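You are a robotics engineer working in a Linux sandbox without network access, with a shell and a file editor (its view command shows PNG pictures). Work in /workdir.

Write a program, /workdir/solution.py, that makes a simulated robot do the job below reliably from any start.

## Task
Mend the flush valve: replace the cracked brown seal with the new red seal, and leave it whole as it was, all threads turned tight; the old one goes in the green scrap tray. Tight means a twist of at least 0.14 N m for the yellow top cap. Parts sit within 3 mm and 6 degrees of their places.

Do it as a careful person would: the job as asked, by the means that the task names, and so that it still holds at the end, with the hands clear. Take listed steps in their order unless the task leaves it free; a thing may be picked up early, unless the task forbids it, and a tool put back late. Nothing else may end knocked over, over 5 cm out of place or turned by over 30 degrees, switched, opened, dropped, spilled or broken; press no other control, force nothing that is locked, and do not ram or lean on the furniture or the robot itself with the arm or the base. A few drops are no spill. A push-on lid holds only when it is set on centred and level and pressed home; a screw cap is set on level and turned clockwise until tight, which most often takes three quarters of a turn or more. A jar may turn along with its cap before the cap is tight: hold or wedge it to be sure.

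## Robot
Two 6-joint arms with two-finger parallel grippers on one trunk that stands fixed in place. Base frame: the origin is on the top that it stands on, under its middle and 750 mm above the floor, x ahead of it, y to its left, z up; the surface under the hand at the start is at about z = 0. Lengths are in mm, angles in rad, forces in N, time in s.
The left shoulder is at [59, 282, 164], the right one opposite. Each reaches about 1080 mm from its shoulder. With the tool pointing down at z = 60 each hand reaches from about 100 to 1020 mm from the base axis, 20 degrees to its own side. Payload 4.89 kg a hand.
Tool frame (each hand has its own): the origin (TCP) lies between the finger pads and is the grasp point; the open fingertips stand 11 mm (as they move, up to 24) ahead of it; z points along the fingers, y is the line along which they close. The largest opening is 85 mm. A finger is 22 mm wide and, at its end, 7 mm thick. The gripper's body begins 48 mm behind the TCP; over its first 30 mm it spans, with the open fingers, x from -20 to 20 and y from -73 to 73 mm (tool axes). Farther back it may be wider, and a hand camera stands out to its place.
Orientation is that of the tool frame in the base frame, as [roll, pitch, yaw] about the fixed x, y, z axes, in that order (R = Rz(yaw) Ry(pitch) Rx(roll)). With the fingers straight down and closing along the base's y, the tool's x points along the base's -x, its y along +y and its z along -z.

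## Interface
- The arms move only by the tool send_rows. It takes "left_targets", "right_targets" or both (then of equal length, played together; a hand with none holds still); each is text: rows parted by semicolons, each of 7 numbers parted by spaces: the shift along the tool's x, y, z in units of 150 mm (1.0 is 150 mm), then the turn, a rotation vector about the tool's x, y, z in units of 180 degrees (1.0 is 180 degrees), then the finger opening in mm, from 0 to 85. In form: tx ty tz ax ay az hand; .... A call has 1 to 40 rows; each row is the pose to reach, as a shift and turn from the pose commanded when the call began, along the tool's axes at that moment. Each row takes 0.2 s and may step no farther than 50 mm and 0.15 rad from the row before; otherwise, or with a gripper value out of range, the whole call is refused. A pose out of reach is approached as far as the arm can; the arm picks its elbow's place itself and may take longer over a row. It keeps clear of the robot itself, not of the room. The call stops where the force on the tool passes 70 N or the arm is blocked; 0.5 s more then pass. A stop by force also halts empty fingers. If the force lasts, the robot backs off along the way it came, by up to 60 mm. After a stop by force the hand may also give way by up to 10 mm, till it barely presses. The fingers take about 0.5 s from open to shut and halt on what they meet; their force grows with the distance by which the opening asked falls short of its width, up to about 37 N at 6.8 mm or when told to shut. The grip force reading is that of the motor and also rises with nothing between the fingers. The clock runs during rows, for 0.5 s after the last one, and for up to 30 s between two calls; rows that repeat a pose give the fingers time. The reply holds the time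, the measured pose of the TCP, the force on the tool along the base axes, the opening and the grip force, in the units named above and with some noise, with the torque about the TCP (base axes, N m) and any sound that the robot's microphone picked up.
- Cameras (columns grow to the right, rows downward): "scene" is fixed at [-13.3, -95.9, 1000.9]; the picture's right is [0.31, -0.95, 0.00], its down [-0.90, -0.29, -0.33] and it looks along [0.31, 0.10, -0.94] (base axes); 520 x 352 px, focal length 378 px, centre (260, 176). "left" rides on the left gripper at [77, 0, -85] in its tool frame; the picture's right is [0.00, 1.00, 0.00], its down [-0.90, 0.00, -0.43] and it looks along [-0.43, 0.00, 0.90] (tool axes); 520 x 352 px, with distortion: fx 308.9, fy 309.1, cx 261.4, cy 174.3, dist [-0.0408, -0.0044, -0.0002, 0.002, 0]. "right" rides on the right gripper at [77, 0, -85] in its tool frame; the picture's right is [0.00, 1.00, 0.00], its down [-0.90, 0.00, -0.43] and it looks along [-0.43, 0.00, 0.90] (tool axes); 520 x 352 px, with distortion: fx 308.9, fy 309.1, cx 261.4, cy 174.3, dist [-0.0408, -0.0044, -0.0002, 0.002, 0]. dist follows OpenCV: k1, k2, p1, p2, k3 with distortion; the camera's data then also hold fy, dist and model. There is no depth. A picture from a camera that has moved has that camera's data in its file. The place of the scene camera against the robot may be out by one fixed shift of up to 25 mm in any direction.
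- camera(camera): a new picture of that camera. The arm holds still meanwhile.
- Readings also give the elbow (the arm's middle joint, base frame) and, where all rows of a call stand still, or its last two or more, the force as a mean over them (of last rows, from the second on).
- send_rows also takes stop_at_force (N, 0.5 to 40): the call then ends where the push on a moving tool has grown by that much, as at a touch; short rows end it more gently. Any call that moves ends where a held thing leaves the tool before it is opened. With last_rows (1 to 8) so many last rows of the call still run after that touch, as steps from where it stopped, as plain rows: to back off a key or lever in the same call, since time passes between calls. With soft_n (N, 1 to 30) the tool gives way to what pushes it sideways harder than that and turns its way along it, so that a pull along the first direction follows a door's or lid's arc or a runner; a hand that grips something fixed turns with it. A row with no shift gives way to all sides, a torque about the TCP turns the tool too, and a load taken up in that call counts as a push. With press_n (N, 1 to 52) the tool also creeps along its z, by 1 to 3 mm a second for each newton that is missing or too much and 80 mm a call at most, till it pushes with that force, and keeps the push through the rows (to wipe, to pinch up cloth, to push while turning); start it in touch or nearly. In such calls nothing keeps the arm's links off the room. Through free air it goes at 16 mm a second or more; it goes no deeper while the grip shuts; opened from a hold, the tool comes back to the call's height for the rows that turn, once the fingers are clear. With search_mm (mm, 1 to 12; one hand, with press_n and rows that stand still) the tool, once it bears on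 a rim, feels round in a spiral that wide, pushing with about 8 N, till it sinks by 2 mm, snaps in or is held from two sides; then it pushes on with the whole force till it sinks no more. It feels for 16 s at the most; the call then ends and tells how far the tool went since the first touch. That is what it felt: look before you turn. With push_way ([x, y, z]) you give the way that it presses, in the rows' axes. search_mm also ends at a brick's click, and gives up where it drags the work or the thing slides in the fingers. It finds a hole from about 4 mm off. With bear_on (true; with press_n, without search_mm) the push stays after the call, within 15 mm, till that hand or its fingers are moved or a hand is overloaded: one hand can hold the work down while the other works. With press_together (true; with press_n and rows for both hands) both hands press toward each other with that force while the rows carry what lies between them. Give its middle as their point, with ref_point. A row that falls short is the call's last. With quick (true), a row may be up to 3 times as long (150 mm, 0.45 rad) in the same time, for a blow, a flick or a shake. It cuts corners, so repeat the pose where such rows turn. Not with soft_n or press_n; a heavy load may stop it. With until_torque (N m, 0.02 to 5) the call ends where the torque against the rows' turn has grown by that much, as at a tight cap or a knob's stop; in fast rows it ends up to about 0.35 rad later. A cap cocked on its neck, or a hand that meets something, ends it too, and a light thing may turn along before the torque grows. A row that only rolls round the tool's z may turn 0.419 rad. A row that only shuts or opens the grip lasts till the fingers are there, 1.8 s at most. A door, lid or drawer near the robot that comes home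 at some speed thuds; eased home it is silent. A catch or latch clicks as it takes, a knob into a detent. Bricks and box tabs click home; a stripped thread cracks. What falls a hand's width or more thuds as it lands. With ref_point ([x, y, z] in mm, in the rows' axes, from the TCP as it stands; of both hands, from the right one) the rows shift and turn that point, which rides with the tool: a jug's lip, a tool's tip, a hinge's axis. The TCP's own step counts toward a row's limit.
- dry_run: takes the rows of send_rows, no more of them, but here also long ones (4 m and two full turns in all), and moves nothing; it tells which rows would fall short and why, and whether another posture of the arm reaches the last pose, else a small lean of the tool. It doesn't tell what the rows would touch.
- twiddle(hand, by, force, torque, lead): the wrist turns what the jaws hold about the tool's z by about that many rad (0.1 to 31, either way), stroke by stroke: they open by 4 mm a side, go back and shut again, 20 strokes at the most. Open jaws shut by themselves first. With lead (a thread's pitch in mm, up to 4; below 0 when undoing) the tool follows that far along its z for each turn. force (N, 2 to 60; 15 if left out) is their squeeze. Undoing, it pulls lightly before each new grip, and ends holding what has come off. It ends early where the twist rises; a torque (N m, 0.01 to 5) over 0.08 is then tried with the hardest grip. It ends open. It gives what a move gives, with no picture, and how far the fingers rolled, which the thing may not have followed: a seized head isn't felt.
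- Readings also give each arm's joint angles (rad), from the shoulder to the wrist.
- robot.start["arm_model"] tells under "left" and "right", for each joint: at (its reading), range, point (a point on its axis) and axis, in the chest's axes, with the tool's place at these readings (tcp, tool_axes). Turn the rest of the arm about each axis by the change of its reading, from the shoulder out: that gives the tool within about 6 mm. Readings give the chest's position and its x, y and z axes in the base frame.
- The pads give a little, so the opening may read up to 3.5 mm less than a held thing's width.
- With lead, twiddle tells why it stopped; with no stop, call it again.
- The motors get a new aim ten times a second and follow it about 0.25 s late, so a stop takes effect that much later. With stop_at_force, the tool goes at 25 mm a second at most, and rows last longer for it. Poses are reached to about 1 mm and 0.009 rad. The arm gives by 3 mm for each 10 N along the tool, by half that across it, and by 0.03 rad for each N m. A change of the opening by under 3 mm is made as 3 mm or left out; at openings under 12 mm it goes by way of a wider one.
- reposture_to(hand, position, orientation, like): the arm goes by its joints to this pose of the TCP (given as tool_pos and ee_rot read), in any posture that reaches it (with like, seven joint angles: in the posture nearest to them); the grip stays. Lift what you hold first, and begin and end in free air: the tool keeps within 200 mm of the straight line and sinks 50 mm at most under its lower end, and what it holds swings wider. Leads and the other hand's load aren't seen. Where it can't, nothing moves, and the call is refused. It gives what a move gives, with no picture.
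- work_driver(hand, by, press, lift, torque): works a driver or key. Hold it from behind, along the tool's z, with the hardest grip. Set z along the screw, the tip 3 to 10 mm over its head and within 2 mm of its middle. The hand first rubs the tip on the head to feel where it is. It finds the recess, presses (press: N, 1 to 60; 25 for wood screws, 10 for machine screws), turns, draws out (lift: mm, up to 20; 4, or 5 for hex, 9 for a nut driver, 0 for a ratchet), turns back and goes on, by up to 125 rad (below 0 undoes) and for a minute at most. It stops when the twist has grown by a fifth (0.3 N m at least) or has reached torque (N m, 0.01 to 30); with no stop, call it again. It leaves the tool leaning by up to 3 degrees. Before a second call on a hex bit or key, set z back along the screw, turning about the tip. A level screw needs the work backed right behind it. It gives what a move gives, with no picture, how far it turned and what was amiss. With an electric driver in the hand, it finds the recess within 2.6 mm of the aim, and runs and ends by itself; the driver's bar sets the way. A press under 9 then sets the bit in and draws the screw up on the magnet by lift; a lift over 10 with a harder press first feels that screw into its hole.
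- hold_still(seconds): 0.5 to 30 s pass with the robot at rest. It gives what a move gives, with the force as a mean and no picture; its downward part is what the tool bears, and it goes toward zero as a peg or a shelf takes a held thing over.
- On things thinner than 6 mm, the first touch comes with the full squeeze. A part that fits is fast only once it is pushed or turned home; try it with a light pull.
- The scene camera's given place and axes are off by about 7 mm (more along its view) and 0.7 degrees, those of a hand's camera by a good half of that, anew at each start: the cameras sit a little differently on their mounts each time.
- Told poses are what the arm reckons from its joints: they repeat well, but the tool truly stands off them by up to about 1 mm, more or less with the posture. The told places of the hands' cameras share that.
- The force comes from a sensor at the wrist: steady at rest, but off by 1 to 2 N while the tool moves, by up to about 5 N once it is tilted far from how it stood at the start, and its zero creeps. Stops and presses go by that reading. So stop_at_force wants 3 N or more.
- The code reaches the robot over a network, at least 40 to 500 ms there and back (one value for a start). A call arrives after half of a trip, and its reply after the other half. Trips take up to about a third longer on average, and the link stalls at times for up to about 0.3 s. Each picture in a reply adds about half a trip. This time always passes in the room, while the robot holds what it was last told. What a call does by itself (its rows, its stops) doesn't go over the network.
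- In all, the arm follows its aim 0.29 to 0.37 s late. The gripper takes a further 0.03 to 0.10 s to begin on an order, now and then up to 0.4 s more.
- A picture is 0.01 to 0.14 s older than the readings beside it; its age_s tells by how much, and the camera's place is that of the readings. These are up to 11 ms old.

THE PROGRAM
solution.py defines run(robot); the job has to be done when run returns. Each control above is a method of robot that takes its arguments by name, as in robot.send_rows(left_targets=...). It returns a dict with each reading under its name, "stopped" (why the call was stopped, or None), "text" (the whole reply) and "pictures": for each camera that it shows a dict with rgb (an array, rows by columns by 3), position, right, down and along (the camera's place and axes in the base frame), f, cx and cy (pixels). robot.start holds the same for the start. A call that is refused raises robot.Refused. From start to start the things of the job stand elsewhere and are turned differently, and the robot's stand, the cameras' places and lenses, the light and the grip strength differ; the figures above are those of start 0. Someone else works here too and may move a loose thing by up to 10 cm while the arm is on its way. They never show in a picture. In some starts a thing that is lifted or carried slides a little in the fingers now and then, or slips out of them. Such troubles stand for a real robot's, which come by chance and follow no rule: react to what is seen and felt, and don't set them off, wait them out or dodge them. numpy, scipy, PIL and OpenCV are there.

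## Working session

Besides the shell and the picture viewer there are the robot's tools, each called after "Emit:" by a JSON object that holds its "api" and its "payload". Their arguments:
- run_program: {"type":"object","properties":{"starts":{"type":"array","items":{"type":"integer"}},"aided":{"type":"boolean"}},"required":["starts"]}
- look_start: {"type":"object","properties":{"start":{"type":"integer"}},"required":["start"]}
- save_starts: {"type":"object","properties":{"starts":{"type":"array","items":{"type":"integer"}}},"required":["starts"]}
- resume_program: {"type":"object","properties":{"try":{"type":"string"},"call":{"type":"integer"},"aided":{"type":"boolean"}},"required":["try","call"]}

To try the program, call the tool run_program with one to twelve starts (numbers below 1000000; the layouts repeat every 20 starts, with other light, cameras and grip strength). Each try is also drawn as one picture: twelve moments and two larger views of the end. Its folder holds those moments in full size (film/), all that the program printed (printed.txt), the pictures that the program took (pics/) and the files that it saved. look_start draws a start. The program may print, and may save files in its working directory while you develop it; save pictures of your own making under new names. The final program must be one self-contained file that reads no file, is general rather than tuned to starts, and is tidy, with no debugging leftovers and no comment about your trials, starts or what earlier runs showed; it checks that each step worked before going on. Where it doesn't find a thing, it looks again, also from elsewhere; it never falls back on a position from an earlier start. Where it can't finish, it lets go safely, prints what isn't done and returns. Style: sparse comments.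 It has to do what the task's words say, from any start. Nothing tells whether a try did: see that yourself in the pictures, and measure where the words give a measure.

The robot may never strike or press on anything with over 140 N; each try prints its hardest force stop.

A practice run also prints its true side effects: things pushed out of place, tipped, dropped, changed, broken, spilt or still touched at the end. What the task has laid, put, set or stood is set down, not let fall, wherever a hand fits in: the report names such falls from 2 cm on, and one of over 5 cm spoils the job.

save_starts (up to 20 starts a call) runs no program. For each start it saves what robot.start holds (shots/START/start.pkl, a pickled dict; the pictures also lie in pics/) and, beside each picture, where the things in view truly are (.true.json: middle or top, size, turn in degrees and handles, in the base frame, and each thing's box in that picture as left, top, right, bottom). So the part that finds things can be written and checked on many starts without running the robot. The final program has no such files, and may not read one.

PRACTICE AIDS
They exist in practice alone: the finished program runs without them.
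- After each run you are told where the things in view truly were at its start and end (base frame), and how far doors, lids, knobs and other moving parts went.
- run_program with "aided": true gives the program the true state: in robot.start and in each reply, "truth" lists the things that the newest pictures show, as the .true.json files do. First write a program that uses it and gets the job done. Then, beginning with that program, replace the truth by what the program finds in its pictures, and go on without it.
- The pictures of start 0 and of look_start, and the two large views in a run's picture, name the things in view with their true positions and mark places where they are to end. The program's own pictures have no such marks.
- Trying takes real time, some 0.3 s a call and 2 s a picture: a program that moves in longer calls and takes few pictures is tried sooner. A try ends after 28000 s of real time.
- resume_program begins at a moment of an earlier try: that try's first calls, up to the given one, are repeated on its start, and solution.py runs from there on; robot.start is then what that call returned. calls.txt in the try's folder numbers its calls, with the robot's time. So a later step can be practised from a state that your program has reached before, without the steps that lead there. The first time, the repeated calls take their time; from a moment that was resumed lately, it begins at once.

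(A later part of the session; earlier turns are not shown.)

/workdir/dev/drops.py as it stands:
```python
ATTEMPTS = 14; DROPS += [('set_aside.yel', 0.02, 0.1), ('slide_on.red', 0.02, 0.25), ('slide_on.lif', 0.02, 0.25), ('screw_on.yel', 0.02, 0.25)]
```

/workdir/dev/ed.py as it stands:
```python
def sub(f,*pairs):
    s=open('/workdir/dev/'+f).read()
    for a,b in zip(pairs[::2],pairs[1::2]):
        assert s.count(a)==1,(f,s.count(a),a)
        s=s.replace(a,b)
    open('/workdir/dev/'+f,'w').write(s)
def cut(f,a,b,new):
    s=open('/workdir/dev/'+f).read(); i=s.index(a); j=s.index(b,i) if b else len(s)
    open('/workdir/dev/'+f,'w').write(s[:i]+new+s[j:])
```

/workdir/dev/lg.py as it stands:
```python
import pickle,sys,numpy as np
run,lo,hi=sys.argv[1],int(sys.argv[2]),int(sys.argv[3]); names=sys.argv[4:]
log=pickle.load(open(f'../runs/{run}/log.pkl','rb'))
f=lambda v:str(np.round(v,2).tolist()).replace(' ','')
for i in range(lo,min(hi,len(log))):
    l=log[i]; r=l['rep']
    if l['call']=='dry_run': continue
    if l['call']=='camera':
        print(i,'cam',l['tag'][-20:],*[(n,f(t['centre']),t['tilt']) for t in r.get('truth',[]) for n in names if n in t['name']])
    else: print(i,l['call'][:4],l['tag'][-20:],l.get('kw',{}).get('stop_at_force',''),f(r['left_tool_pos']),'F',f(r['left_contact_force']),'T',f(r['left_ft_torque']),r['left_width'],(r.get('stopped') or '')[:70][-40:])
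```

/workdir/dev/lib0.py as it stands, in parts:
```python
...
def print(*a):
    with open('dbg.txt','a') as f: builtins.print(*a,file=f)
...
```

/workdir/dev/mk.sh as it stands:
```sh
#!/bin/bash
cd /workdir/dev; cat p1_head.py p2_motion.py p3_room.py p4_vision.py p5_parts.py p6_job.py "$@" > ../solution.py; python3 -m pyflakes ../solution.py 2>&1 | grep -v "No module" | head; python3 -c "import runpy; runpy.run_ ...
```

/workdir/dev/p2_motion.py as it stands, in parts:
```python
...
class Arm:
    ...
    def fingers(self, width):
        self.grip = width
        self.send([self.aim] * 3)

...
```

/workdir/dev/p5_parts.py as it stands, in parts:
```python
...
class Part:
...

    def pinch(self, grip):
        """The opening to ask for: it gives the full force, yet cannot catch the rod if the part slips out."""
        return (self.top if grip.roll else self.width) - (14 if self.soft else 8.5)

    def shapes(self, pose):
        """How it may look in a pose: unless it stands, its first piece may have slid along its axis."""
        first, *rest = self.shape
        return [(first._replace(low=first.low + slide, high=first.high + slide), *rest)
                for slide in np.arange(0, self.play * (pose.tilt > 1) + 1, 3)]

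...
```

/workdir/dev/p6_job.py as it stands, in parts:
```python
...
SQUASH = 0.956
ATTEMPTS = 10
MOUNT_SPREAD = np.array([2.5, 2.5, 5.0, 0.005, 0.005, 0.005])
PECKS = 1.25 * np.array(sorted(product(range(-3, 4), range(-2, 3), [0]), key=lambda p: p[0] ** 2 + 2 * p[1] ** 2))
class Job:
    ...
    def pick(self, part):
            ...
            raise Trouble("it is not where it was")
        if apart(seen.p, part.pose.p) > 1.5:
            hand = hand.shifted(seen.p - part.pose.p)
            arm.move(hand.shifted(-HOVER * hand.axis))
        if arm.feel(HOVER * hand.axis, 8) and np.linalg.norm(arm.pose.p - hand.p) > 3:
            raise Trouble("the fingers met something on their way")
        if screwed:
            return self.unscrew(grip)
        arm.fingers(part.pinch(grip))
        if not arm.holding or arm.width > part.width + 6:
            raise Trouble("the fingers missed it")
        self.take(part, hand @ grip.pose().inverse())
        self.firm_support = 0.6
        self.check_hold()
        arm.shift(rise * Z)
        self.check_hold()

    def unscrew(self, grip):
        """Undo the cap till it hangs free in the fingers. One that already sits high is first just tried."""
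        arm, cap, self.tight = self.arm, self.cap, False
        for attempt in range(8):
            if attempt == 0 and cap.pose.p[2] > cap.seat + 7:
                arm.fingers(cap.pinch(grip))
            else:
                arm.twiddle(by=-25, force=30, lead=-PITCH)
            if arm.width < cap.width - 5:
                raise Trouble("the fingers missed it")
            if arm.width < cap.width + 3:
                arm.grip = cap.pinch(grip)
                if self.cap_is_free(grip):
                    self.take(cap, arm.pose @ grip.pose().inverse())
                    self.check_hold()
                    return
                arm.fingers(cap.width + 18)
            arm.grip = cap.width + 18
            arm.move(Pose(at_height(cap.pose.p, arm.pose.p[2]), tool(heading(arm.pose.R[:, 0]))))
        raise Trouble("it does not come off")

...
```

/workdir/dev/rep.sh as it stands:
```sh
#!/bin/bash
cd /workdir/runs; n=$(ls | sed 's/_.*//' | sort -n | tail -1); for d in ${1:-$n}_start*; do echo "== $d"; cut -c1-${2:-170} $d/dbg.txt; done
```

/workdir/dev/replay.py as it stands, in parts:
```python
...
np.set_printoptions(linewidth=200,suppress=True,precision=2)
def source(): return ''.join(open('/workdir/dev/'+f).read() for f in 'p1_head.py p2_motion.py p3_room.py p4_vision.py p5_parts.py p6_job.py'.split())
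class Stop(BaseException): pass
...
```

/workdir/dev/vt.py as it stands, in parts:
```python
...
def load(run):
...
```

Emit:
{"api": "run_program", "payload": {"starts": [57,37,81,45,46,48,49,51], "aided": true}}

```text
start 57: the program ran to its end; ended at 509 s after 195 calls; force stops 0; side effects: none; picture: runs/020_start57/film.png
truly, at the start (base frame, mm): new red seal middle [225.0, -145.0, 25.0], turned -90.0 degrees; grey lift tube middle [255.0, 45.0, 128.0], turned -90.0 degrees; blue float middle [255.0, 45.0, 141.0], turned -90.0 degrees; yellow top cap middle [255.0, 45.0, 190.0], turned -90.0 degrees; cracked brown seal middle [255.0, 45.0, 75.0], turned -90.0 degrees; valve scrap top [240.0, 210.0, 12.0], turned -90.0 degrees; flush valve leaflet middle [565.0, -24.0, 133.0], turned -86.0 degrees; pale blue wash basin middle [530.0, -537.0, 50.0], turned -90.0 degrees; small orange t-shirt middle [529.0, -546.0, 36.0], its own corners (two of the hem, then the upper outer ends) [[615.0, -532.0, 6.0], [537.0, -550.0, 5.0], [481.0, -447.0, 5.0], [586.0, -620.0, 5.0]], the middle of its top edge [439.0, -518.0, 6.0], 21% lying open; green scrap tray middle [240.0, 210.0, 21.0], turned -90.0 degrees; flush valve body middle [255.0, 26.0, 103.0], turned -90.0 degrees; valve repair board middle [285.0, 35.0, 31.0], turned -90.0 degrees
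truly, at the end (base frame, mm): new red seal middle [255.0, 46.0, 75.0], turned -60.0 degrees; grey lift tube middle [255.0, 45.0, 128.0], turned -90.0 degrees; blue float middle [255.0, 45.0, 141.0], turned -90.0 degrees; cracked brown seal middle [241.0, 209.0, 15.0], turned -105.0 degrees; valve scrap top [240.0, 210.0, 12.0], turned -90.0 degrees; green scrap tray middle [240.0, 210.0, 21.0], turned -90.0 degrees; small orange t-shirt middle [529.0, -546.0, 36.0], its own corners (two of the hem, then the upper outer ends) [[615.0, -532.0, 6.0], [537.0, -550.0, 5.0], [481.0, -447.0, 5.0], [586.0, -620.0, 5.0]], the middle of its top edge [439.0, -518.0, 6.0], 21% lying open; pale blue wash basin middle [530.0, -537.0, 50.0], turned -90.0 degrees; flush valve body middle [255.0, 26.0, 103.0], turned -90.0 degrees
The valve has its new seal and is tight; the old seal is in the scrap tray.

start 37: the program ran to its end; ended at 570 s after 201 calls; force stops 0; side effects: none; picture: runs/020_start37/film.png
truly, at the start (base frame, mm): new red seal middle [225.0, -145.0, 25.0], turned -90.0 degrees; grey lift tube middle [255.0, 45.0, 128.0], turned -90.0 degrees; blue float middle [255.0, 45.0, 141.0], turned -90.0 degrees; yellow top cap middle [255.0, 45.0, 190.0], turned -90.0 degrees; cracked brown seal middle [255.0, 45.0, 75.0], turned -90.0 degrees; valve scrap top [240.0, 210.0, 12.0], turned -90.0 degrees; flush valve leaflet middle [565.0, -24.0, 133.0], turned -86.0 degrees; flush valve body middle [255.0, 26.0, 103.0], turned -90.0 degrees; green scrap tray middle [240.0, 210.0, 21.0], turned -90.0 degrees; pale blue wash basin middle [530.0, -537.0, 50.0], turned -90.0 degrees; small orange t-shirt middle [529.0, -546.0, 36.0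], its own corners (two of the hem, then the upper outer ends) [[615.0, -532.0, 6.0], [537.0, -550.0, 5.0], [481.0, -447.0, 5.0], [586.0, -620.0, 5.0]], the middle of its top edge [439.0, -518.0, 6.0], 21% lying open; valve repair board middle [285.0, 35.0, 31.0], turned -90.0 degrees
truly, at the end (base frame, mm): new red seal middle [254.0, 46.0, 75.0], turned -46.0 degrees; grey lift tube middle [254.0, 46.0, 128.0], turned -91.0 degrees; blue float middle [255.0, 46.0, 141.0], turned -89.0 degrees; yellow top cap middle [255.0, 46.0, 190.0], turned -173.0 degrees; cracked brown seal middle [239.0, 211.0, 15.0], turned -165.0 degrees; valve scrap top [240.0, 210.0, 12.0], turned -90.0 degrees; green scrap tray middle [240.0, 210.0, 21.0], turned -90.0 degrees; small orange t-shirt middle [529.0, -546.0, 36.0], its own corners (two of the hem, then the upper outer ends) [[615.0, -532.0, 6.0], [537.0, -550.0, 5.0], [481.0, -447.0, 5.0], [586.0, -620.0, 5.0]], the middle of its top edge [439.0, -518.0, 6.0], 21% lying open; pale blue wash basin middle [530.0, -537.0, 50.0], turned -90.0 degrees; flush valve body middle [255.0, 27.0, 103.0], turned -90.0 degrees
The valve has its new seal and is tight; the old seal is in the scrap tray.

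start 81: the program ran to its end; ended at 496 s after 193 calls; force stops 0; side effects: none; picture: runs/020_start81/film.png
truly, at the start (base frame, mm): new red seal middle [175.0, -145.0, 25.0], turned -90.0 degrees; grey lift tube middle [205.0, 45.0, 128.0], turned -90.0 degrees; blue float middle [205.0, 45.0, 141.0], turned -90.0 degrees; yellow top cap middle [205.0, 45.0, 190.0], turned -90.0 degrees; cracked brown seal middle [205.0, 45.0, 75.0], turned -90.0 degrees; valve scrap top [190.0, 210.0, 12.0], turned -90.0 degrees; flush valve leaflet middle [499.0, 87.0, 133.0], turned -91.0 degrees; pale blue wash basin middle [480.0, -537.0, 50.0], turned -90.0 degrees; small orange t-shirt middle [479.0, -546.0, 36.0], its own corners (two of the hem, then the upper outer ends) [[565.0, -532.0, 6.0], [487.0, -550.0, 5.0], [431.0, -447.0, 5.0], [536.0, -620.0, 5.0]], the middle of its top edge [389.0, -518.0, 6.0], 21% lying open; green scrap tray middle [190.0, 210.0, 21.0], turned -90.0 degrees
truly, at the end (base frame, mm): new red seal middle [205.0, 45.0, 75.0], turned -31.0 degrees; grey lift tube middle [206.0, 44.0, 128.0], turned -119.0 degrees; blue float middle [206.0, 44.0, 141.0], turned -119.0 degrees; yellow top cap middle [205.0, 44.0, 190.0], turned 119.0 degrees; cracked brown seal middle [187.0, 207.0, 15.0], turned -16.0 degrees; valve scrap top [190.0, 210.0, 12.0], turned -90.0 degrees; small orange t-shirt middle [479.0, -546.0, 36.0], its own corners (two of the hem, then the upper outer ends) [[565.0, -532.0, 6.0], [487.0, -550.0, 5.0], [431.0, -447.0, 5.0], [536.0, -620.0, 5.0]], the middle of its top edge [389.0, -518.0, 6.0], 21% lying open; pale blue wash basin middle [480.0, -537.0, 50.0], turned -90.0 degrees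; green scrap tray middle [190.0, 210.0, 21.0], turned -90.0 degrees; flush valve leaflet middle [499.0, 87.0, 133.0], turned -91.0 degrees; clothes peg middle [232.0, -778.0, 110.0], turned -89.0 degrees
truly, parts that move: clothes peg jaw turns from 0 (shut) to 18 (open) degrees: -0 at the start, -0 to -0 on the way, -0 at the end; clothes peg jaw turns from 0 (shut) to 18 (open) degrees: -0 at the start, -0 to -0 on the way, -0 at the end
The valve has its new seal and is tight; the old seal is in the scrap tray.

start 45: the program ran to its end; ended at 505 s after 204 calls; force stops 0; side effects: none; picture: runs/020_start45/film.png
truly, at the start (base frame, mm): new red seal middle [225.0, -145.0, 25.0], turned -90.0 degrees; grey lift tube middle [255.0, 45.0, 128.0], turned -90.0 degrees; blue float middle [255.0, 45.0, 141.0], turned -90.0 degrees; yellow top cap middle [255.0, 45.0, 190.0], turned -90.0 degrees; cracked brown seal middle [255.0, 45.0, 75.0], turned -90.0 degrees; valve scrap top [240.0, 210.0, 12.0], turned -90.0 degrees; flush valve leaflet middle [552.0, -3.0, 133.0], turned -90.0 degrees; green scrap tray middle [240.0, 210.0, 21.0], turned -90.0 degrees; pale blue wash basin middle [530.0, -537.0, 50.0], turned -90.0 degrees; small orange t-shirt middle [529.0, -546.0, 36.0], its own corners (two of the hem, then the upper outer ends) [[615.0, -532.0, 6.0], [537.0, -550.0, 5.0], [481.0, -447.0, 5.0], [586.0, -620.0, 5.0]], the middle of its top edge [439.0, -518.0, 6.0], 21% lying open; flush valve body middle [255.0, 26.0, 103.0], turned -90.0 degrees; valve repair board middle [285.0, 35.0, 31.0], turned -90.0 degrees
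truly, at the end (base frame, mm): new red seal middle [254.0, 46.0, 75.0], turned -15.0 degrees; grey lift tube middle [254.0, 45.0, 128.0], turned -89.0 degrees; blue float middle [254.0, 45.0, 141.0], turned -89.0 degrees; yellow top cap middle [254.0, 45.0, 190.0], turned -99.0 degrees; cracked brown seal middle [240.0, 207.0, 15.0], turned -15.0 degrees; valve scrap top [240.0, 210.0, 12.0], turned -90.0 degrees; green scrap tray middle [240.0, 210.0, 21.0], turned -90.0 degrees; small orange t-shirt middle [529.0, -546.0, 36.0], its own corners (two of the hem, then the upper outer ends) [[615.0, -532.0, 6.0], [537.0, -550.0, 5.0], [481.0, -447.0, 5.0], [586.0, -620.0, 5.0]], the middle of its top edge [439.0, -518.0, 6.0], 21% lying open; pale blue wash basin middle [530.0, -537.0, 50.0], turned -90.0 degrees; flush valve body middle [254.0, 26.0, 103.0], turned -89.0 degrees
The valve has its new seal and is tight; the old seal is in the scrap tray.

start 46: the program ran to its end; ended at 535 s after 193 calls; force stops 0; side effects: none; picture: runs/020_start46/film.png
truly, at the start (base frame, mm): new red seal middle [225.0, -145.0, 25.0], turned -90.0 degrees; grey lift tube middle [255.0, 45.0, 128.0], turned -90.0 degrees; blue float middle [255.0, 45.0, 141.0], turned -90.0 degrees; yellow top cap middle [255.0, 45.0, 190.0], turned -90.0 degrees; cracked brown seal middle [255.0, 45.0, 75.0], turned -90.0 degrees; valve scrap top [240.0, 210.0, 12.0], turned -90.0 degrees; flush valve leaflet middle [543.0, -21.0, 133.0], turned -88.0 degrees; pale blue wash basin middle [530.0, -537.0, 50.0], turned -90.0 degrees; small orange t-shirt middle [529.0, -546.0, 36.0], its own corners (two of the hem, then the upper outer ends) [[615.0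, -532.0, 6.0], [537.0, -550.0, 5.0], [481.0, -447.0, 5.0], [586.0, -620.0, 5.0]], the middle of its top edge [439.0, -518.0, 6.0], 21% lying open; flush valve body middle [255.0, 26.0, 103.0], turned -90.0 degrees; green scrap tray middle [240.0, 210.0, 21.0], turned -90.0 degrees
truly, at the end (base frame, mm): new red seal middle [255.0, 45.0, 75.0], turned 30.0 degrees; grey lift tube middle [255.0, 45.0, 128.0], turned -91.0 degrees; blue float middle [256.0, 46.0, 141.0], turned -90.0 degrees; yellow top cap middle [255.0, 45.0, 190.0], turned 124.0 degrees; cracked brown seal middle [239.0, 209.0, 15.0], turned -165.0 degrees; valve scrap top [240.0, 210.0, 12.0], turned -90.0 degrees; green scrap tray middle [240.0, 210.0, 21.0], turned -90.0 degrees; small orange t-shirt middle [529.0, -546.0, 36.0], its own corners (two of the hem, then the upper outer ends) [[615.0, -532.0, 6.0], [537.0, -550.0, 5.0], [481.0, -447.0, 5.0], [586.0, -620.0, 5.0]], the middle of its top edge [439.0, -518.0, 6.0], 21% lying open; pale blue wash basin middle [530.0, -537.0, 50.0], turned -90.0 degrees; flush valve body middle [255.0, 26.0, 103.0], turned -90.0 degrees
The valve has its new seal and is tight; the old seal is in the scrap tray.

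start 48: the program ran to its end; ended at 557 s after 198 calls; force stops 0; side effects: none; picture: runs/020_start48/film.png
truly, at the start (base frame, mm): new red seal middle [225.0, -145.0, 25.0], turned -90.0 degrees; grey lift tube middle [255.0, 45.0, 128.0], turned -90.0 degrees; blue float middle [255.0, 45.0, 141.0], turned -90.0 degrees; yellow top cap middle [255.0, 45.0, 190.0], turned -90.0 degrees; cracked brown seal middle [255.0, 45.0, 75.0], turned -90.0 degrees; valve scrap top [240.0, 210.0, 12.0], turned -90.0 degrees; green scrap tray middle [240.0, 210.0, 21.0], turned -90.0 degrees; flush valve body middle [255.0, 26.0, 103.0], turned -90.0 degrees; flush valve leaflet middle [544.0, -11.0, 133.0], turned -89.0 degrees; pale blue wash basin middle [530.0, -537.0, 50.0], turned -90.0 degrees; small orange t-shirt middle [529.0, -546.0, 36.0], its own corners (two of the hem, then the upper outer ends) [[615.0, -532.0, 6.0], [537.0, -550.0, 5.0], [481.0, -447.0, 5.0], [586.0, -620.0, 5.0]], the middle of its top edge [439.0, -518.0, 6.0], 21% lying open; valve repair board middle [285.0, 35.0, 31.0], turned -90.0 degrees
truly, at the end (base frame, mm): new red seal middle [254.0, 44.0, 75.0], turned -60.0 degrees; grey lift tube middle [254.0, 44.0, 128.0], turned -82.0 degrees; blue float middle [254.0, 44.0, 141.0], turned -87.0 degrees; yellow top cap middle [255.0, 44.0, 190.0], turned -114.0 degrees; cracked brown seal middle [239.0, 210.0, 15.0], turned -165.0 degrees; valve scrap top [240.0, 210.0, 12.0], turned -90.0 degrees; green scrap tray middle [240.0, 210.0, 21.0], turned -90.0 degrees; small orange t-shirt middle [529.0, -546.0, 36.0], its own corners (two of the hem, then the upper outer ends) [[615.0, -532.0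, 6.0], [537.0, -550.0, 5.0], [481.0, -447.0, 5.0], [586.0, -620.0, 5.0]], the middle of its top edge [439.0, -518.0, 6.0], 21% lying open; pale blue wash basin middle [530.0, -537.0, 50.0], turned -90.0 degrees; flush valve body middle [255.0, 25.0, 103.0], turned -89.0 degrees
The valve has its new seal and is tight; the old seal is in the scrap tray.

start 49: the program ran to its end; ended at 527 s after 212 calls; force stops 0; side effects: none; picture: runs/020_start49/film.png
truly, at the start (base frame, mm): new red seal middle [225.0, -145.0, 25.0], turned -90.0 degrees; grey lift tube middle [255.0, 45.0, 128.0], turned -90.0 degrees; blue float middle [255.0, 45.0, 141.0], turned -90.0 degrees; yellow top cap middle [255.0, 45.0, 190.0], turned -90.0 degrees; cracked brown seal middle [255.0, 45.0, 75.0], turned -90.0 degrees; valve scrap top [240.0, 210.0, 12.0], turned -90.0 degrees; flush valve leaflet middle [563.0, -7.0, 133.0], turned -90.0 degrees; pale blue wash basin middle [530.0, -537.0, 50.0], turned -90.0 degrees; small orange t-shirt middle [529.0, -546.0, 36.0], its own corners (two of the hem, then the upper outer ends) [[615.0, -532.0, 6.0], [537.0, -550.0, 5.0], [481.0, -447.0, 5.0], [586.0, -620.0, 5.0]], the middle of its top edge [439.0, -518.0, 6.0], 21% lying open; green scrap tray middle [240.0, 210.0, 21.0], turned -90.0 degrees; flush valve body middle [255.0, 26.0, 103.0], turned -90.0 degrees
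truly, at the end (base frame, mm): new red seal middle [256.0, 44.0, 75.0], turned -60.0 degrees; grey lift tube middle [255.0, 44.0, 128.0], turned -91.0 degrees; blue float middle [255.0, 44.0, 141.0], turned -91.0 degrees; yellow top cap middle [255.0, 45.0, 190.0], turned 74.0 degrees; cracked brown seal middle [238.0, 209.0, 15.0], turned -165.0 degrees; valve scrap top [240.0, 210.0, 12.0], turned -90.0 degrees; green scrap tray middle [240.0, 210.0, 21.0], turned -90.0 degrees; small orange t-shirt middle [529.0, -546.0, 36.0], its own corners (two of the hem, then the upper outer ends) [[615.0, -532.0, 6.0], [537.0, -550.0, 5.0], [481.0, -447.0, 5.0], [586.0, -620.0, 5.0]], the middle of its top edge [439.0, -518.0, 6.0], 21% lying open; pale blue wash basin middle [530.0, -537.0, 50.0], turned -90.0 degrees; flush valve body middle [255.0, 26.0, 103.0], turned -90.0 degrees
yellow cap: it is not where it was
The valve has its new seal and is tight; the old seal is in the scrap tray.

start 51: the program ran to its end; ended at 523 s after 194 calls; force stops 0; side effects: none; picture: runs/020_start51/film.png
truly, at the start (base frame, mm): new red seal middle [225.0, -145.0, 25.0], turned -90.0 degrees; grey lift tube middle [255.0, 45.0, 128.0], turned -90.0 degrees; blue float middle [255.0, 45.0, 141.0], turned -90.0 degrees; yellow top cap middle [255.0, 45.0, 190.0], turned -90.0 degrees; cracked brown seal middle [255.0, 45.0, 75.0], turned -90.0 degrees; valve scrap top [240.0, 210.0, 12.0], turned -90.0 degrees; green scrap tray middle [240.0, 210.0, 21.0], turned -90.0 degrees; flush valve body middle [255.0, 26.0, 103.0], turned -90.0 degrees; flush valve leaflet middle [546.0, 89.0, 133.0], turned -88.0 degrees; pale blue wash basin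 middle [530.0, -537.0, 50.0], turned -90.0 degrees; small orange t-shirt middle [529.0, -546.0, 36.0], its own corners (two of the hem, then the upper outer ends) [[615.0, -532.0, 6.0], [537.0, -550.0, 5.0], [481.0, -447.0, 5.0], [586.0, -620.0, 5.0]], the middle of its top edge [439.0, -518.0, 6.0], 21% lying open; valve repair board middle [285.0, 35.0, 31.0], turned -90.0 degrees
truly, at the end (base frame, mm): new red seal middle [254.0, 45.0, 75.0], turned -59.0 degrees; grey lift tube middle [253.0, 45.0, 128.0], turned -89.0 degrees; blue float middle [254.0, 45.0, 141.0], turned -90.0 degrees; yellow top cap middle [254.0, 45.0, 190.0], turned -98.0 degrees; cracked brown seal middle [240.0, 210.0, 15.0], turned -165.0 degrees; valve scrap top [240.0, 210.0, 12.0], turned -90.0 degrees; green scrap tray middle [240.0, 210.0, 21.0], turned -90.0 degrees; small orange t-shirt middle [529.0, -546.0, 36.0], its own corners (two of the hem, then the upper outer ends) [[615.0, -532.0, 6.0], [537.0, -550.0, 5.0], [481.0, -447.0, 5.0], [586.0, -620.0, 5.0]], the middle of its top edge [439.0, -518.0, 6.0], 21% lying open; pale blue wash basin middle [530.0, -537.0, 50.0], turned -90.0 degrees; flush valve leaflet middle [546.0, 89.0, 133.0], turned -88.0 degrees; flush valve body middle [254.0, 26.0, 103.0], turned -89.0 degrees
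The valve has its new seal and is tight; the old seal is in the scrap tray.
```

```bash
cd /workdir/dev; ./rep.sh "" 150 | cut -c1-150; python3 t7.py | grep ^020; python3 - <<'E'
import pickle,glob
for p in ['../runs/018_start37/log.pkl','../runs/020_start37/log.pkl']:
    log=pickle.load(open(p,'rb')); s={}
    for l in log:
        if l['call']=='send_rows' and 'carry' in l['tag']: s[l['tag']]=(l['rep']['left_width'],l['rep']['left_gripper_force'])
    print(s)
E
```

```text
== 020_start37
182@462 takes False [214.3,214.4,213.9,214.1]
184@464 hold screw_on.yel yel  err [0.5,-1.1,1.5] tilt 2 1 in [0.9,0.6,12.3] 2 w 35.3 az -55 0.75/1
201@570 END cpu 30 dry 0
== 020_start45
204@505 END cpu 32 dry 0
== 020_start46
57@199 hold carry yel  err [1.8,-1.6,1.5] tilt 0 2 in [1.3,0.1,13.6] -2 w 36.0 az -70 0.84/1
123@328 hold pick.red red SLID err [0.8,-0.1,-0.1] tilt 4 4 in [-0.4,-0.0,10.6] -35 w 52.5 az 15 0.91/1
193@535 END cpu 31 dry 0
== 020_start48
123@332 hold pick.red red SLID err [-0.3,-0.3,0.1] tilt 5 5 in [-1.8,0.0,12.8] -35 w 52.4 az 15 0.86/1
198@557 END cpu 30 dry 0
== 020_start49
168@385 spot yellow cap NONE 0.00/2
168@385 TROUBLE pick.yel it is not where it was [365.1,105.8,77.6]
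184@406 seek yellow cap err [-0.3,-0.4,0.0] tilt 0 0 0.97/2
212@527 END cpu 36 dry 0
== 020_start51
194@522 END cpu 31 dry 0
== 020_start57
195@509 END cpu 30 dry 0
== 020_start81
193@496 END cpu 33 dry 0
{'set_aside.yel/carry': (34.6, 39.0), 'set_aside.lif/carry': (21.3, 42.8), 'scrap.bro/carry': (52.1, 42.5), 'slide_on.red/carry': (51.4, 42.0)}
{'set_aside.yel/carry': (36.0, 42.3), 'set_aside.lif/carry': (21.3, 33.6), 'scrap.bro/carry': (52.1, 36.8), 'slide_on.red/carry': (52.1, 38.1), 'slide_on.lif/carry': (22.0, 33.7), 'screw_on.yel/carry': (34.6, 26.1)}
```

```bash
cd /workdir/dev; python3 - <<'E'
import pickle,glob,numpy as np,collections
for pat in ('018','020'):
  for st in ('37',) if 0 else sorted(glob.glob(f'../runs/{pat}_*/log.pkl'))[:8]:
    log=pickle.load(open(st,'rb')); s=collections.defaultdict(list)
    for l in log:
        r=l['rep']
        if l['call']=='send_rows' and any(k in l['tag'] for k in ('carry','lower','slide_on','screw_on')):
            w=r['left_width']; k='tube' if 20<w<23 else 'cap' if 33<w<37 else 'seal' if 50<w<53.9 and '.yel' not in l['tag'] else None
            if k: s[k].append(r['left_gripper_force'])
    print(st[8:19],{k:(round(np.median(v)),round(min(v)),round(max(v))) for k,v in s.items()})
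E
python3 lg.py 020_start37 174 192 "yellow" | cut -c1-150
```

```text
018_start22 {'cap': (26, 25, 27), 'tube': (27, 27, 27), 'seal': (27, 26, 27)}
018_start26 {'cap': (37, 36, 37), 'tube': (37, 36, 38), 'seal': (36, 35, 36)}
018_start27 {'cap': (39, 38, 39), 'tube': (39, 38, 39), 'seal': (38, 38, 39)}
018_start28 {'cap': (41, 40, 41), 'tube': (41, 40, 41), 'seal': (40, 40, 41)}
018_start35 {'cap': (38, 37, 38), 'tube': (38, 38, 38), 'seal': (37, 37, 38)}
018_start37 {'cap': (39, 39, 39), 'tube': (43, 42, 43), 'seal': (42, 41, 43)}
018_start38 {'cap': (31, 30, 31), 'tube': (31, 30, 31), 'seal': (30, 30, 31)}
018_start39 {'cap': (42, 42, 43), 'tube': (43, 42, 43), 'seal': (42, 41, 43)}
020_start37 {'cap': (27, 26, 43), 'tube': (34, 34, 34), 'seal': (38, 36, 39)}
020_start45 {'cap': (27, 27, 28), 'tube': (27, 27, 28)}
020_start46 {'cap': (30, 30, 31), 'tube': (30, 30, 31), 'seal': (27, 27, 28)}
020_start48 {'cap': (30, 30, 31), 'tube': (30, 29, 31), 'seal': (27, 27, 28)}
020_start49 {'cap': (23, 23, 24), 'tube': (24, 23, 24), 'seal': (23, 21, 24)}
020_start51 {'cap': (37, 36, 38), 'tube': (37, 37, 38), 'seal': (33, 32, 34)}
020_start57 {'cap': (24, 23, 25), 'tube': (24, 24, 25), 'seal': (24, 23, 24)}
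020_start81 {'cap': (35, 33, 37), 'tube': (36, 36, 36), 'seal': (33, 32, 33)}
175 send screw_on.yel/carry  [254.2,48.3,226.0] F [0.4,0.8,0.1] T [-0.13,0.05,0.0] 34.6 
176 send screw_on.yel/carry  [254.2,48.2,225.9] F [0.4,0.7,0.0] T [-0.12,0.05,0.01] 34.6 
177 cam carry/check_hold ('yellow', '[254.0,47.0,212.0]', 4)
178 send screw_on.yel  [253.9,47.3,221.0] F [-0.2,0.1,0.1] T [-0.03,-0.01,0.02] 34.6 
179 send screw_on.yel 4 [254.9,47.1,214.3] F [0.7,0.2,1.4] T [-0.03,0.01,0.02] 34.6 the force on the tool changed by as much
180 send _on.yel/thread_takes  [254.4,47.4,214.4] F [1.7,-0.6,3.6] T [0.0,0.0,0.02] 34.6 
181 send _on.yel/thread_takes  [252.3,45.5,213.9] F [1.3,1.6,3.3] T [0.45,0.25,0.06] 35.3 
182 send _on.yel/thread_takes  [254.3,46.4,214.1] F [1.9,-0.3,3.3] T [-0.05,0.01,0.01] 35.3 
183 send screw_on.yel  [253.7,47.8,222.7] F [-0.4,-0.3,-0.6] T [0.03,-0.04,0.0] 35.3 
184 cam ew_on.yel/check_hold ('yellow', '[253.0,47.0,208.0]', 1)
185 send screw_on.yel  [253.4,47.1,220.5] F [0.4,0.3,0.1] T [-0.07,0.05,0.01] 35.3 
186 send screw_on.yel 4 [253.6,47.0,217.8] F [0.4,0.4,1.2] T [-0.06,0.02,0.01] 35.3 the force on the tool changed by as much
187 send _on.yel/thread_takes  [253.7,46.9,217.8] F [-0.1,0.6,3.4] T [-0.06,-0.02,0.01] 35.3 
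188 send _on.yel/thread_takes  [250.4,46.5,212.8] F [1.6,1.3,4.5] T [0.38,0.23,0.02] 35.7 
189 send screw_on.yel  [250.3,46.4,212.8] F [0.8,-0.2,1.2] T [0.03,0.12,0.0] 54.2 
190 send screw_on.yel  [254.1,44.6,211.7] F [0.1,0.1,0.6] T [-0.04,0.01,0.0] 54.2 
191 twid screw_on.yel  [254.7,45.9,205.7] F [0.5,0.1,0.3] T [-0.03,0.08,0.0] 52.8 t the wrist rose to the torque asked for
```

```bash
cd /workdir/dev; python3 - <<'E'
from ed import *
cut('p5_parts.py','    def pinch(self, grip):','    def shapes(self, pose):','')
sub('p6_job.py',
'ATTEMPTS = 10\n','PINCH = 12.5  # opening asked for a hold: if the part slips out, the fingers do not catch the rod\nATTEMPTS = 10\n',
'arm.fingers(part.pinch(grip))','arm.fingers(PINCH)',
'arm.fingers(cap.pinch(grip))','arm.fingers(PINCH)',
'arm.grip = cap.pinch(grip)','arm.grip = PINCH')
E
grep -n twiddle ../runs/020_start37/calls.txt ../runs/020_start57/calls.txt | cut -c1-200
cat > ../solution.py <<'E'
import numpy as np
def run(robot):
    def cap():
        t=[t for t in robot.camera(camera='left').get('truth',[]) if 'yellow' in t['name']]
        return {k:t[0][k] for k in t[0] if k in('centre','turn','turned','yaw','turn_deg')} if t else None
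    r=robot.hold_still(seconds=1); z=r['left_ft_torque'][2]
    robot.send_rows(left_targets=';'.join(['0 0 0 0 0 0 0']*6)); print('gripped',cap())
    for sign,n in ((1,6),(-1,22)):
        out=[]
        for k in range(n):
            r=robot.send_rows(left_targets=';'.join([f'0 0 0 0 0 {sign*0.2/180:.5f} 0']*3)); T=r['left_ft_torque'][2]-z
            out.append(f"{T:.2f}")
            if abs(T)>0.24 and sign>0: break
        print(sign,' '.join(out),cap())
E
```

```text
../runs/020_start37/calls.txt:45:45 153.0 s twiddle
../runs/020_start37/calls.txt:47:47 187.1 s twiddle
../runs/020_start37/calls.txt:191:191 555.2 s twiddle
../runs/020_start57/calls.txt:45:45 131.0 s twiddle
../runs/020_start57/calls.txt:47:47 179.6 s twiddle
../runs/020_start57/calls.txt:185:185 495.2 s twiddle
```

Emit:
{"api": "resume_program", "payload": {"try": "020_start57", "call": 185, "aided": true}}

```text
start 57: the program ran to its end; ended at 537 s after 33 calls; force stops 0; side effects: valve cap is still touched; picture: runs/021_start57/film.png
truly, at the start (base frame, mm): new red seal middle [225.0, -145.0, 25.0], turned -90.0 degrees; grey lift tube middle [255.0, 45.0, 128.0], turned -90.0 degrees; blue float middle [255.0, 45.0, 141.0], turned -90.0 degrees; yellow top cap middle [255.0, 45.0, 190.0], turned -90.0 degrees; cracked brown seal middle [255.0, 45.0, 75.0], turned -90.0 degrees; valve scrap top [240.0, 210.0, 12.0], turned -90.0 degrees; flush valve leaflet middle [565.0, -24.0, 133.0], turned -86.0 degrees; pale blue wash basin middle [530.0, -537.0, 50.0], turned -90.0 degrees; small orange t-shirt middle [529.0, -546.0, 36.0], its own corners (two of the hem, then the upper outer ends) [[615.0, -532.0, 6.0], [537.0, -550.0, 5.0], [481.0,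 -447.0, 5.0], [586.0, -620.0, 5.0]], the middle of its top edge [439.0, -518.0, 6.0], 21% lying open; green scrap tray middle [240.0, 210.0, 21.0], turned -90.0 degrees; flush valve body middle [255.0, 26.0, 103.0], turned -90.0 degrees; valve repair board middle [285.0, 35.0, 31.0], turned -90.0 degrees
truly, at the end (base frame, mm): new red seal middle [254.0, 46.0, 75.0], turned -59.0 degrees; grey lift tube middle [254.0, 46.0, 128.0], turned -89.0 degrees; blue float middle [255.0, 45.0, 141.0], turned -89.0 degrees; yellow top cap middle [255.0, 45.0, 190.0], turned -73.0 degrees; cracked brown seal middle [241.0, 209.0, 15.0], turned -105.0 degrees; valve scrap top [240.0, 210.0, 12.0], turned -90.0 degrees; flush valve body middle [255.0, 26.0, 103.0], turned -89.0 degrees; valve repair board middle [285.0, 35.0, 31.0], turned -90.0 degrees; green scrap tray middle [240.0, 210.0, 21.0], turned -90.0 degrees; flush valve leaflet middle [565.0, -24.0, 133.0], turned -86.0 degrees; small orange t-shirt middle [529.0, -546.0, 36.0], its own corners (two of the hem, then the upper outer ends) [[615.0, -532.0, 6.0], [537.0, -550.0, 5.0], [481.0, -447.0, 5.0], [586.0, -620.0, 5.0]], the middle of its top edge [439.0, -518.0, 6.0], 21% lying open; pale blue wash basin middle [530.0, -537.0, 50.0], turned -90.0 degrees
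gripped {'centre': [255.0, 45.0, 190.0], 'yaw': -76.0}
1 0.01 0.07 0.06 0.08 0.08 0.07 {'centre': [255.0, 45.0, 190.0], 'yaw': -77.0}
-1 0.06 -0.08 -0.08 -0.09 -0.08 -0.09 -0.08 -0.11 -0.11 -0.17 -0.20 -0.22 -0.20 -0.18 -0.26 -0.26 -0.25 -0.25 -0.23 -0.23 -0.25 -0.23 {'centre': [255.0, 45.0, 190.0], 'yaw': -73.0}
```

```bash
cd /workdir/dev; python3 lg.py 018_start26 121 131 "red seal" | cut -c1-150; echo "ATTEMPTS = 10; DROPS += [('scrap.bro', 0.05, 0.6)]
_so = Job.slide_on
def _fail(self, part):
    self.carry([(0, Pose(at_height(self.bench.p, part.seat)))], ROD_TOP + 7 - part.seat, 12); global ATTEMPTS; COUNT.clear(); raise Trouble('test')
_bring = Job.bring
def _b(self, part, place, arrived):
    if part is self.new:
        self.locate(part); self.pick(part); _fail(self, part)
    return _bring(self, part, place, arrived)
Job.bring = _b" > drops.py; ./mk.sh spy.py drops.py
```

```text
121 cam pick.red ('red seal', '[225.0,-145.0,25.0]', 0)
122 send pick.red 8 [230.0,-147.8,34.7] F [-1.3,1.2,-0.8] T [-0.13,-0.14,0.06] 74.2 
123 send pick.red  [230.6,-147.9,34.9] F [-1.7,0.8,-1.1] T [-0.06,-0.16,0.0] 53.5 
124 cam pick.red/check_hold ('red seal', '[225.0,-145.0,25.0]', 2)
125 send pick.red  [230.6,-147.9,64.2] F [-2.2,1.1,-1.7] T [-0.11,-0.19,-0.01] 53.5 
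126 cam pick.red/check_hold ('red seal', '[225.0,-145.0,54.0]', 2)
128 send slide_on.red/carry  [234.5,-106.2,192.0] F [-1.2,1.0,-1.6] T [-0.14,-0.06,0.1] 0.0  the held thing left the tool; the comma
129 hold back_off  [234.5,-106.3,192.1] F [-1.7,1.2,-1.7] T [-0.17,-0.11,0.12] 0.0 
```

Emit:
{"api": "run_program", "payload": {"starts": [52,53,54,55,58,62], "aided": true}}

```text
start 52: the program ran to its end; ended at 583 s after 271 calls; force stops 0; side effects: none; picture: runs/022_start52/film.png
truly, at the start (base frame, mm): new red seal middle [225.0, -145.0, 25.0], turned -90.0 degrees; grey lift tube middle [255.0, 45.0, 128.0], turned -90.0 degrees; blue float middle [255.0, 45.0, 141.0], turned -90.0 degrees; yellow top cap middle [255.0, 45.0, 190.0], turned -90.0 degrees; cracked brown seal middle [255.0, 45.0, 75.0], turned -90.0 degrees; valve scrap top [240.0, 210.0, 12.0], turned -90.0 degrees; pale blue wash basin middle [530.0, -537.0, 50.0], turned -90.0 degrees; small orange t-shirt middle [529.0, -546.0, 36.0], its own corners (two of the hem, then the upper outer ends) [[615.0, -532.0, 6.0], [537.0, -550.0, 5.0], [481.0, -447.0, 5.0], [586.0, -620.0, 5.0]], the middle of its top edge [439.0, -518.0, 6.0], 21% lying open; green scrap tray middle [240.0, 210.0, 21.0], turned -90.0 degrees; flush valve body middle [255.0, 26.0, 103.0], turned -90.0 degrees; flush valve leaflet middle [558.0, 61.0, 133.0], turned -83.0 degrees; valve repair board middle [285.0, 35.0, 31.0], turned -90.0 degrees
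truly, at the end (base frame, mm): new red seal middle [225.0, -145.0, 25.0], turned -90.0 degrees; grey lift tube middle [367.0, -14.0, 58.0], turned -90.0 degrees; blue float middle [367.0, -14.0, 71.0], turned -90.0 degrees; yellow top cap middle [366.0, 106.0, 19.0], turned 51.0 degrees; cracked brown seal middle [251.0, 119.0, 28.0], turned -103.0 degrees; valve scrap top [240.0, 210.0, 12.0], turned -90.0 degrees; green scrap tray middle [240.0, 210.0, 21.0], turned -90.0 degrees; flush valve body middle [255.0, 27.0, 103.0], turned -89.0 degrees; valve repair board middle [285.0, 35.0, 31.0], turned -90.0 degrees; small orange t-shirt middle [529.0, -546.0, 36.0], its own corners (two of the hem, then the upper outer ends) [[615.0, -532.0, 6.0], [537.0, -550.0, 5.0], [481.0, -447.0, 5.0], [586.0, -620.0, 5.0]], the middle of its top edge [439.0, -518.0, 6.0], 21% lying open; pale blue wash basin middle [530.0, -537.0, 50.0], turned -90.0 degrees; flush valve leaflet middle [558.0, 61.0, 133.0], turned -83.0 degrees
brown seal: the part slipped out of the fingers
brown seal: there is no clear way for the arm
brown seal: the fingers met something on their way
brown seal: it is not where it was
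brown seal: there is no clear way for the arm
brown seal: there is no clear way for the arm
brown seal: there is no clear way for the arm

start 53: the program ran to its end; ended at 1041 s after 465 calls; force stops 0; side effects: valve seal worn was dropped, not set down; picture: runs/022_start53/film.png
truly, at the start (base frame, mm): new red seal middle [175.0, -145.0, 25.0], turned -90.0 degrees; grey lift tube middle [205.0, 45.0, 128.0], turned -90.0 degrees; blue float middle [205.0, 45.0, 141.0], turned -90.0 degrees; yellow top cap middle [205.0, 45.0, 190.0], turned -90.0 degrees; cracked brown seal middle [205.0, 45.0, 75.0], turned -90.0 degrees; valve scrap top [190.0, 210.0, 12.0], turned -90.0 degrees; flush valve leaflet middle [503.0, -2.0, 133.0], turned -90.0 degrees; pale blue wash basin middle [480.0, -537.0, 50.0], turned -90.0 degrees; small orange t-shirt middle [479.0, -546.0, 36.0], its own corners (two of the hem, then the upper outer ends) [[565.0, -532.0, 6.0], [487.0, -550.0, 5.0], [431.0, -447.0, 5.0], [536.0, -620.0, 5.0]], the middle of its top edge [389.0, -518.0, 6.0], 21% lying open; green scrap tray middle [190.0, 210.0, 21.0], turned -90.0 degrees
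truly, at the end (base frame, mm): new red seal middle [175.0, -145.0, 25.0], turned -90.0 degrees; grey lift tube middle [316.0, -13.0, 58.0], turned -88.0 degrees; blue float middle [316.0, -13.0, 71.0], turned -88.0 degrees; yellow top cap middle [316.0, 106.0, 19.0], turned -79.0 degrees; cracked brown seal middle [196.0, 123.0, 26.0], turned -71.0 degrees; valve scrap top [190.0, 210.0, 12.0], turned -90.0 degrees; green scrap tray middle [190.0, 210.0, 21.0], turned -90.0 degrees; flush valve body middle [205.0, 26.0, 103.0], turned -89.0 degrees; valve repair board middle [235.0, 35.0, 31.0], turned -90.0 degrees; small orange t-shirt middle [479.0, -546.0, 36.0], its own corners (two of the hem, then the upper outer ends) [[565.0, -532.0, 6.0], [487.0, -550.0, 5.0], [431.0, -447.0, 5.0], [536.0, -620.0, 5.0]], the middle of its top edge [389.0, -518.0, 6.0], 21% lying open; pale blue wash basin middle [480.0, -537.0, 50.0], turned -90.0 degrees; flush valve leaflet middle [503.0, -2.0, 133.0], turned -90.0 degrees
brown seal: the part slipped out of the fingers
brown seal: there is no clear way for the arm
brown seal: the brown seal was not found
brown seal: there is no clear way for the arm
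brown seal: there is no clear way for the arm
brown seal: there is no clear way for the arm

start 54: the program ran to its end; ended at 370 s after 168 calls; force stops 0; side effects: none; picture: runs/022_start54/film.png
truly, at the start (base frame, mm): new red seal middle [225.0, -145.0, 25.0], turned -90.0 degrees; grey lift tube middle [255.0, 45.0, 128.0], turned -90.0 degrees; blue float middle [255.0, 45.0, 141.0], turned -90.0 degrees; yellow top cap middle [255.0, 45.0, 190.0], turned -90.0 degrees; cracked brown seal middle [255.0, 45.0, 75.0], turned -90.0 degrees; valve scrap top [240.0, 210.0, 12.0], turned -90.0 degrees; pale blue wash basin middle [530.0, -537.0, 50.0], turned -90.0 degrees; small orange t-shirt middle [529.0, -546.0, 36.0], its own corners (two of the hem, then the upper outer ends) [[615.0, -532.0, 6.0], [537.0, -550.0, 5.0], [481.0, -447.0, 5.0], [586.0, -620.0, 5.0]], the middle of its top edge [439.0, -518.0, 6.0], 21% lying open; green scrap tray middle [240.0, 210.0, 21.0], turned -90.0 degrees; flush valve body middle [255.0, 26.0, 103.0], turned -90.0 degrees; flush valve leaflet middle [546.0, 64.0, 133.0], turned -87.0 degrees; valve repair board middle [285.0, 35.0, 31.0], turned -90.0 degrees
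truly, at the end (base frame, mm): new red seal middle [366.0, 106.0, 33.0], turned 46.0 degrees; grey lift tube middle [367.0, -14.0, 58.0], turned -90.0 degrees; blue float middle [366.0, -13.0, 71.0], turned -90.0 degrees; yellow top cap middle [366.0, 106.0, 19.0], turned 20.0 degrees; cracked brown seal middle [240.0, 209.0, 15.0], turned 37.0 degrees; valve scrap top [240.0, 211.0, 12.0], turned -90.0 degrees; green scrap tray middle [240.0, 211.0, 21.0], turned -90.0 degrees; small orange t-shirt middle [529.0, -546.0, 36.0], its own corners (two of the hem, then the upper outer ends) [[615.0, -532.0, 6.0], [537.0, -550.0, 5.0], [481.0, -447.0, 5.0], [586.0, -620.0, 5.0]], the middle of its top edge [439.0, -518.0, 6.0], 21% lying open; pale blue wash basin middle [530.0, -537.0, 50.0], turned -90.0 degrees; flush valve leaflet middle [546.0, 64.0, 133.0], turned -87.0 degrees; flush valve body middle [254.0, 27.0, 103.0], turned -89.0 degrees
brown seal: the part slipped out of the fingers
Stopped: test. Not done: fit the new seal; refit the lift tube and float; screw the cap on tight; see that the old seal is still in the tray.

start 55: the program ran to its end; ended at 522 s after 217 calls; force stops 0; side effects: none; picture: runs/022_start55/film.png
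truly, at the start (base frame, mm): new red seal middle [225.0, -145.0, 25.0], turned -90.0 degrees; grey lift tube middle [255.0, 45.0, 128.0], turned -90.0 degrees; blue float middle [255.0, 45.0, 141.0], turned -90.0 degrees; yellow top cap middle [255.0, 45.0, 190.0], turned -90.0 degrees; cracked brown seal middle [255.0, 45.0, 75.0], turned -90.0 degrees; valve scrap top [240.0, 210.0, 12.0], turned -90.0 degrees; flush valve leaflet middle [571.0, -11.0, 133.0], turned -91.0 degrees; pale blue wash basin middle [530.0, -537.0, 50.0], turned -90.0 degrees; small orange t-shirt middle [529.0, -546.0, 36.0], its own corners (two of the hem, then the upper outer ends) [[615.0, -532.0, 6.0], [537.0, -550.0, 5.0], [481.0, -447.0, 5.0], [586.0, -620.0, 5.0]], the middle of its top edge [439.0, -518.0, 6.0], 21% lying open; green scrap tray middle [240.0, 210.0, 21.0], turned -90.0 degrees; flush valve body middle [255.0, 26.0, 103.0], turned -90.0 degrees; valve repair board middle [285.0, 35.0, 31.0], turned -90.0 degrees
truly, at the end (base frame, mm): new red seal middle [366.0, 106.0, 33.0], turned -30.0 degrees; grey lift tube middle [366.0, -13.0, 58.0], turned -90.0 degrees; blue float middle [366.0, -13.0, 71.0], turned -90.0 degrees; yellow top cap middle [366.0, 106.0, 19.0], turned 21.0 degrees; cracked brown seal middle [242.0, 209.0, 15.0], turned -121.0 degrees; valve scrap top [240.0, 210.0, 12.0], turned -90.0 degrees; green scrap tray middle [240.0, 210.0, 21.0], turned -90.0 degrees; small orange t-shirt middle [529.0, -546.0, 36.0], its own corners (two of the hem, then the upper outer ends) [[615.0, -532.0, 6.0], [537.0, -550.0, 5.0], [481.0, -447.0, 5.0], [586.0, -620.0, 5.0]], the middle of its top edge [439.0, -518.0, 6.0], 21% lying open; pale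 blue wash basin middle [530.0, -537.0, 50.0], turned -90.0 degrees; flush valve body middle [255.0, 26.0, 103.0], turned -90.0 degrees
brown seal: the part slipped out of the fingers
brown seal: there is no clear way for the arm
Stopped: test. Not done: fit the new seal; refit the lift tube and float; screw the cap on tight; see that the old seal is still in the tray.

start 58: the program ran to its end; ended at 436 s after 168 calls; force stops 0; side effects: none; picture: runs/022_start58/film.png
truly, at the start (base frame, mm): new red seal middle [225.0, -145.0, 25.0], turned -90.0 degrees; grey lift tube middle [255.0, 45.0, 128.0], turned -90.0 degrees; blue float middle [255.0, 45.0, 141.0], turned -90.0 degrees; yellow top cap middle [255.0, 45.0, 190.0], turned -90.0 degrees; cracked brown seal middle [255.0, 45.0, 75.0], turned -90.0 degrees; valve scrap top [240.0, 210.0, 12.0], turned -90.0 degrees; flush valve leaflet middle [547.0, -28.0, 133.0], turned -93.0 degrees; pale blue wash basin middle [530.0, -537.0, 50.0], turned -90.0 degrees; green scrap tray middle [240.0, 210.0, 21.0], turned -90.0 degrees; small orange t-shirt middle [529.0, -546.0, 36.0], its own corners (two of the hem, then the upper outer ends) [[615.0, -532.0, 6.0], [537.0, -550.0, 5.0], [481.0, -447.0, 5.0], [586.0, -620.0, 5.0]], the middle of its top edge [439.0, -518.0, 6.0], 21% lying open; flush valve body middle [255.0, 26.0, 103.0], turned -90.0 degrees; valve repair board middle [285.0, 35.0, 31.0], turned -90.0 degrees
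truly, at the end (base frame, mm): new red seal middle [367.0, 107.0, 33.0], turned -30.0 degrees; grey lift tube middle [366.0, -15.0, 58.0], turned -90.0 degrees; blue float middle [366.0, -15.0, 71.0], turned -90.0 degrees; yellow top cap middle [366.0, 107.0, 19.0], turned 21.0 degrees; cracked brown seal middle [245.0, 210.0, 15.0], turned -135.0 degrees; valve scrap top [240.0, 210.0, 12.0], turned -90.0 degrees; green scrap tray middle [240.0, 210.0, 21.0], turned -90.0 degrees; small orange t-shirt middle [529.0, -546.0, 36.0], its own corners (two of the hem, then the upper outer ends) [[615.0, -532.0, 6.0], [537.0, -550.0, 5.0], [481.0, -447.0, 5.0], [586.0, -620.0, 5.0]], the middle of its top edge [439.0, -518.0, 6.0], 21% lying open; pale blue wash basin middle [530.0, -537.0, 50.0], turned -90.0 degrees; flush valve body middle [255.0, 27.0, 103.0], turned -89.0 degrees
brown seal: the part slipped out of the fingers
Stopped: test. Not done: fit the new seal; refit the lift tube and float; screw the cap on tight; see that the old seal is still in the tray.

start 62: the program ran to its end; ended at 513 s after 186 calls; force stops 0; side effects: none; picture: runs/022_start62/film.png
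truly, at the start (base frame, mm): new red seal middle [225.0, 5.0, 25.0], turned -90.0 degrees; grey lift tube middle [255.0, 195.0, 128.0], turned -90.0 degrees; blue float middle [255.0, 195.0, 141.0], turned -90.0 degrees; yellow top cap middle [255.0, 195.0, 190.0], turned -90.0 degrees; cracked brown seal middle [255.0, 195.0, 75.0], turned -90.0 degrees; valve scrap top [240.0, 360.0, 12.0], turned -90.0 degrees; small orange t-shirt middle [529.0, -396.0, 36.0], its own corners (two of the hem, then the upper outer ends) [[615.0, -382.0, 6.0], [537.0, -400.0, 5.0], [481.0, -297.0, 5.0], [586.0, -470.0, 5.0]], the middle of its top edge [439.0, -368.0, 6.0], 21% lying open; pale blue wash basin middle [530.0, -387.0, 50.0], turned -90.0 degrees; flush valve body middle [255.0, 176.0, 103.0], turned -90.0 degrees; green scrap tray middle [240.0, 360.0, 21.0], turned -90.0 degrees; flush valve leaflet middle [541.0, 170.0, 133.0], turned -92.0 degrees; valve repair board middle [285.0, 185.0, 31.0], turned -90.0 degrees
truly, at the end (base frame, mm): new red seal middle [366.0, 256.0, 33.0], turned -45.0 degrees; grey lift tube middle [366.0, 137.0, 58.0], turned -89.0 degrees; blue float middle [365.0, 137.0, 71.0], turned -89.0 degrees; yellow top cap middle [366.0, 256.0, 19.0], turned 70.0 degrees; cracked brown seal middle [244.0, 360.0, 15.0], turned -164.0 degrees; valve scrap top [240.0, 360.0, 12.0], turned -90.0 degrees; green scrap tray middle [240.0, 360.0, 21.0], turned -90.0 degrees; small orange t-shirt middle [529.0, -396.0, 36.0], its own corners (two of the hem, then the upper outer ends) [[615.0, -382.0, 6.0], [537.0, -400.0, 5.0], [481.0, -297.0, 5.0], [586.0, -470.0, 5.0]], the middle of its top edge [439.0, -368.0, 6.0], 21% lying open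; pale blue wash basin middle [530.0, -387.0, 50.0], turned -90.0 degrees; flush valve body middle [255.0, 176.0, 103.0], turned -89.0 degrees; valve repair board middle [285.0, 185.0, 31.0], turned -90.0 degrees; flush valve leaflet middle [541.0, 170.0, 133.0], turned -92.0 degrees; peg tray middle [220.0, -720.0, 118.0], turned -90.0 degrees
brown seal: the part slipped out of the fingers
Stopped: there is no clear way for the arm. Not done: fit the new seal; refit the lift tube and float; screw the cap on tight; see that the old seal is still in the tray.
```

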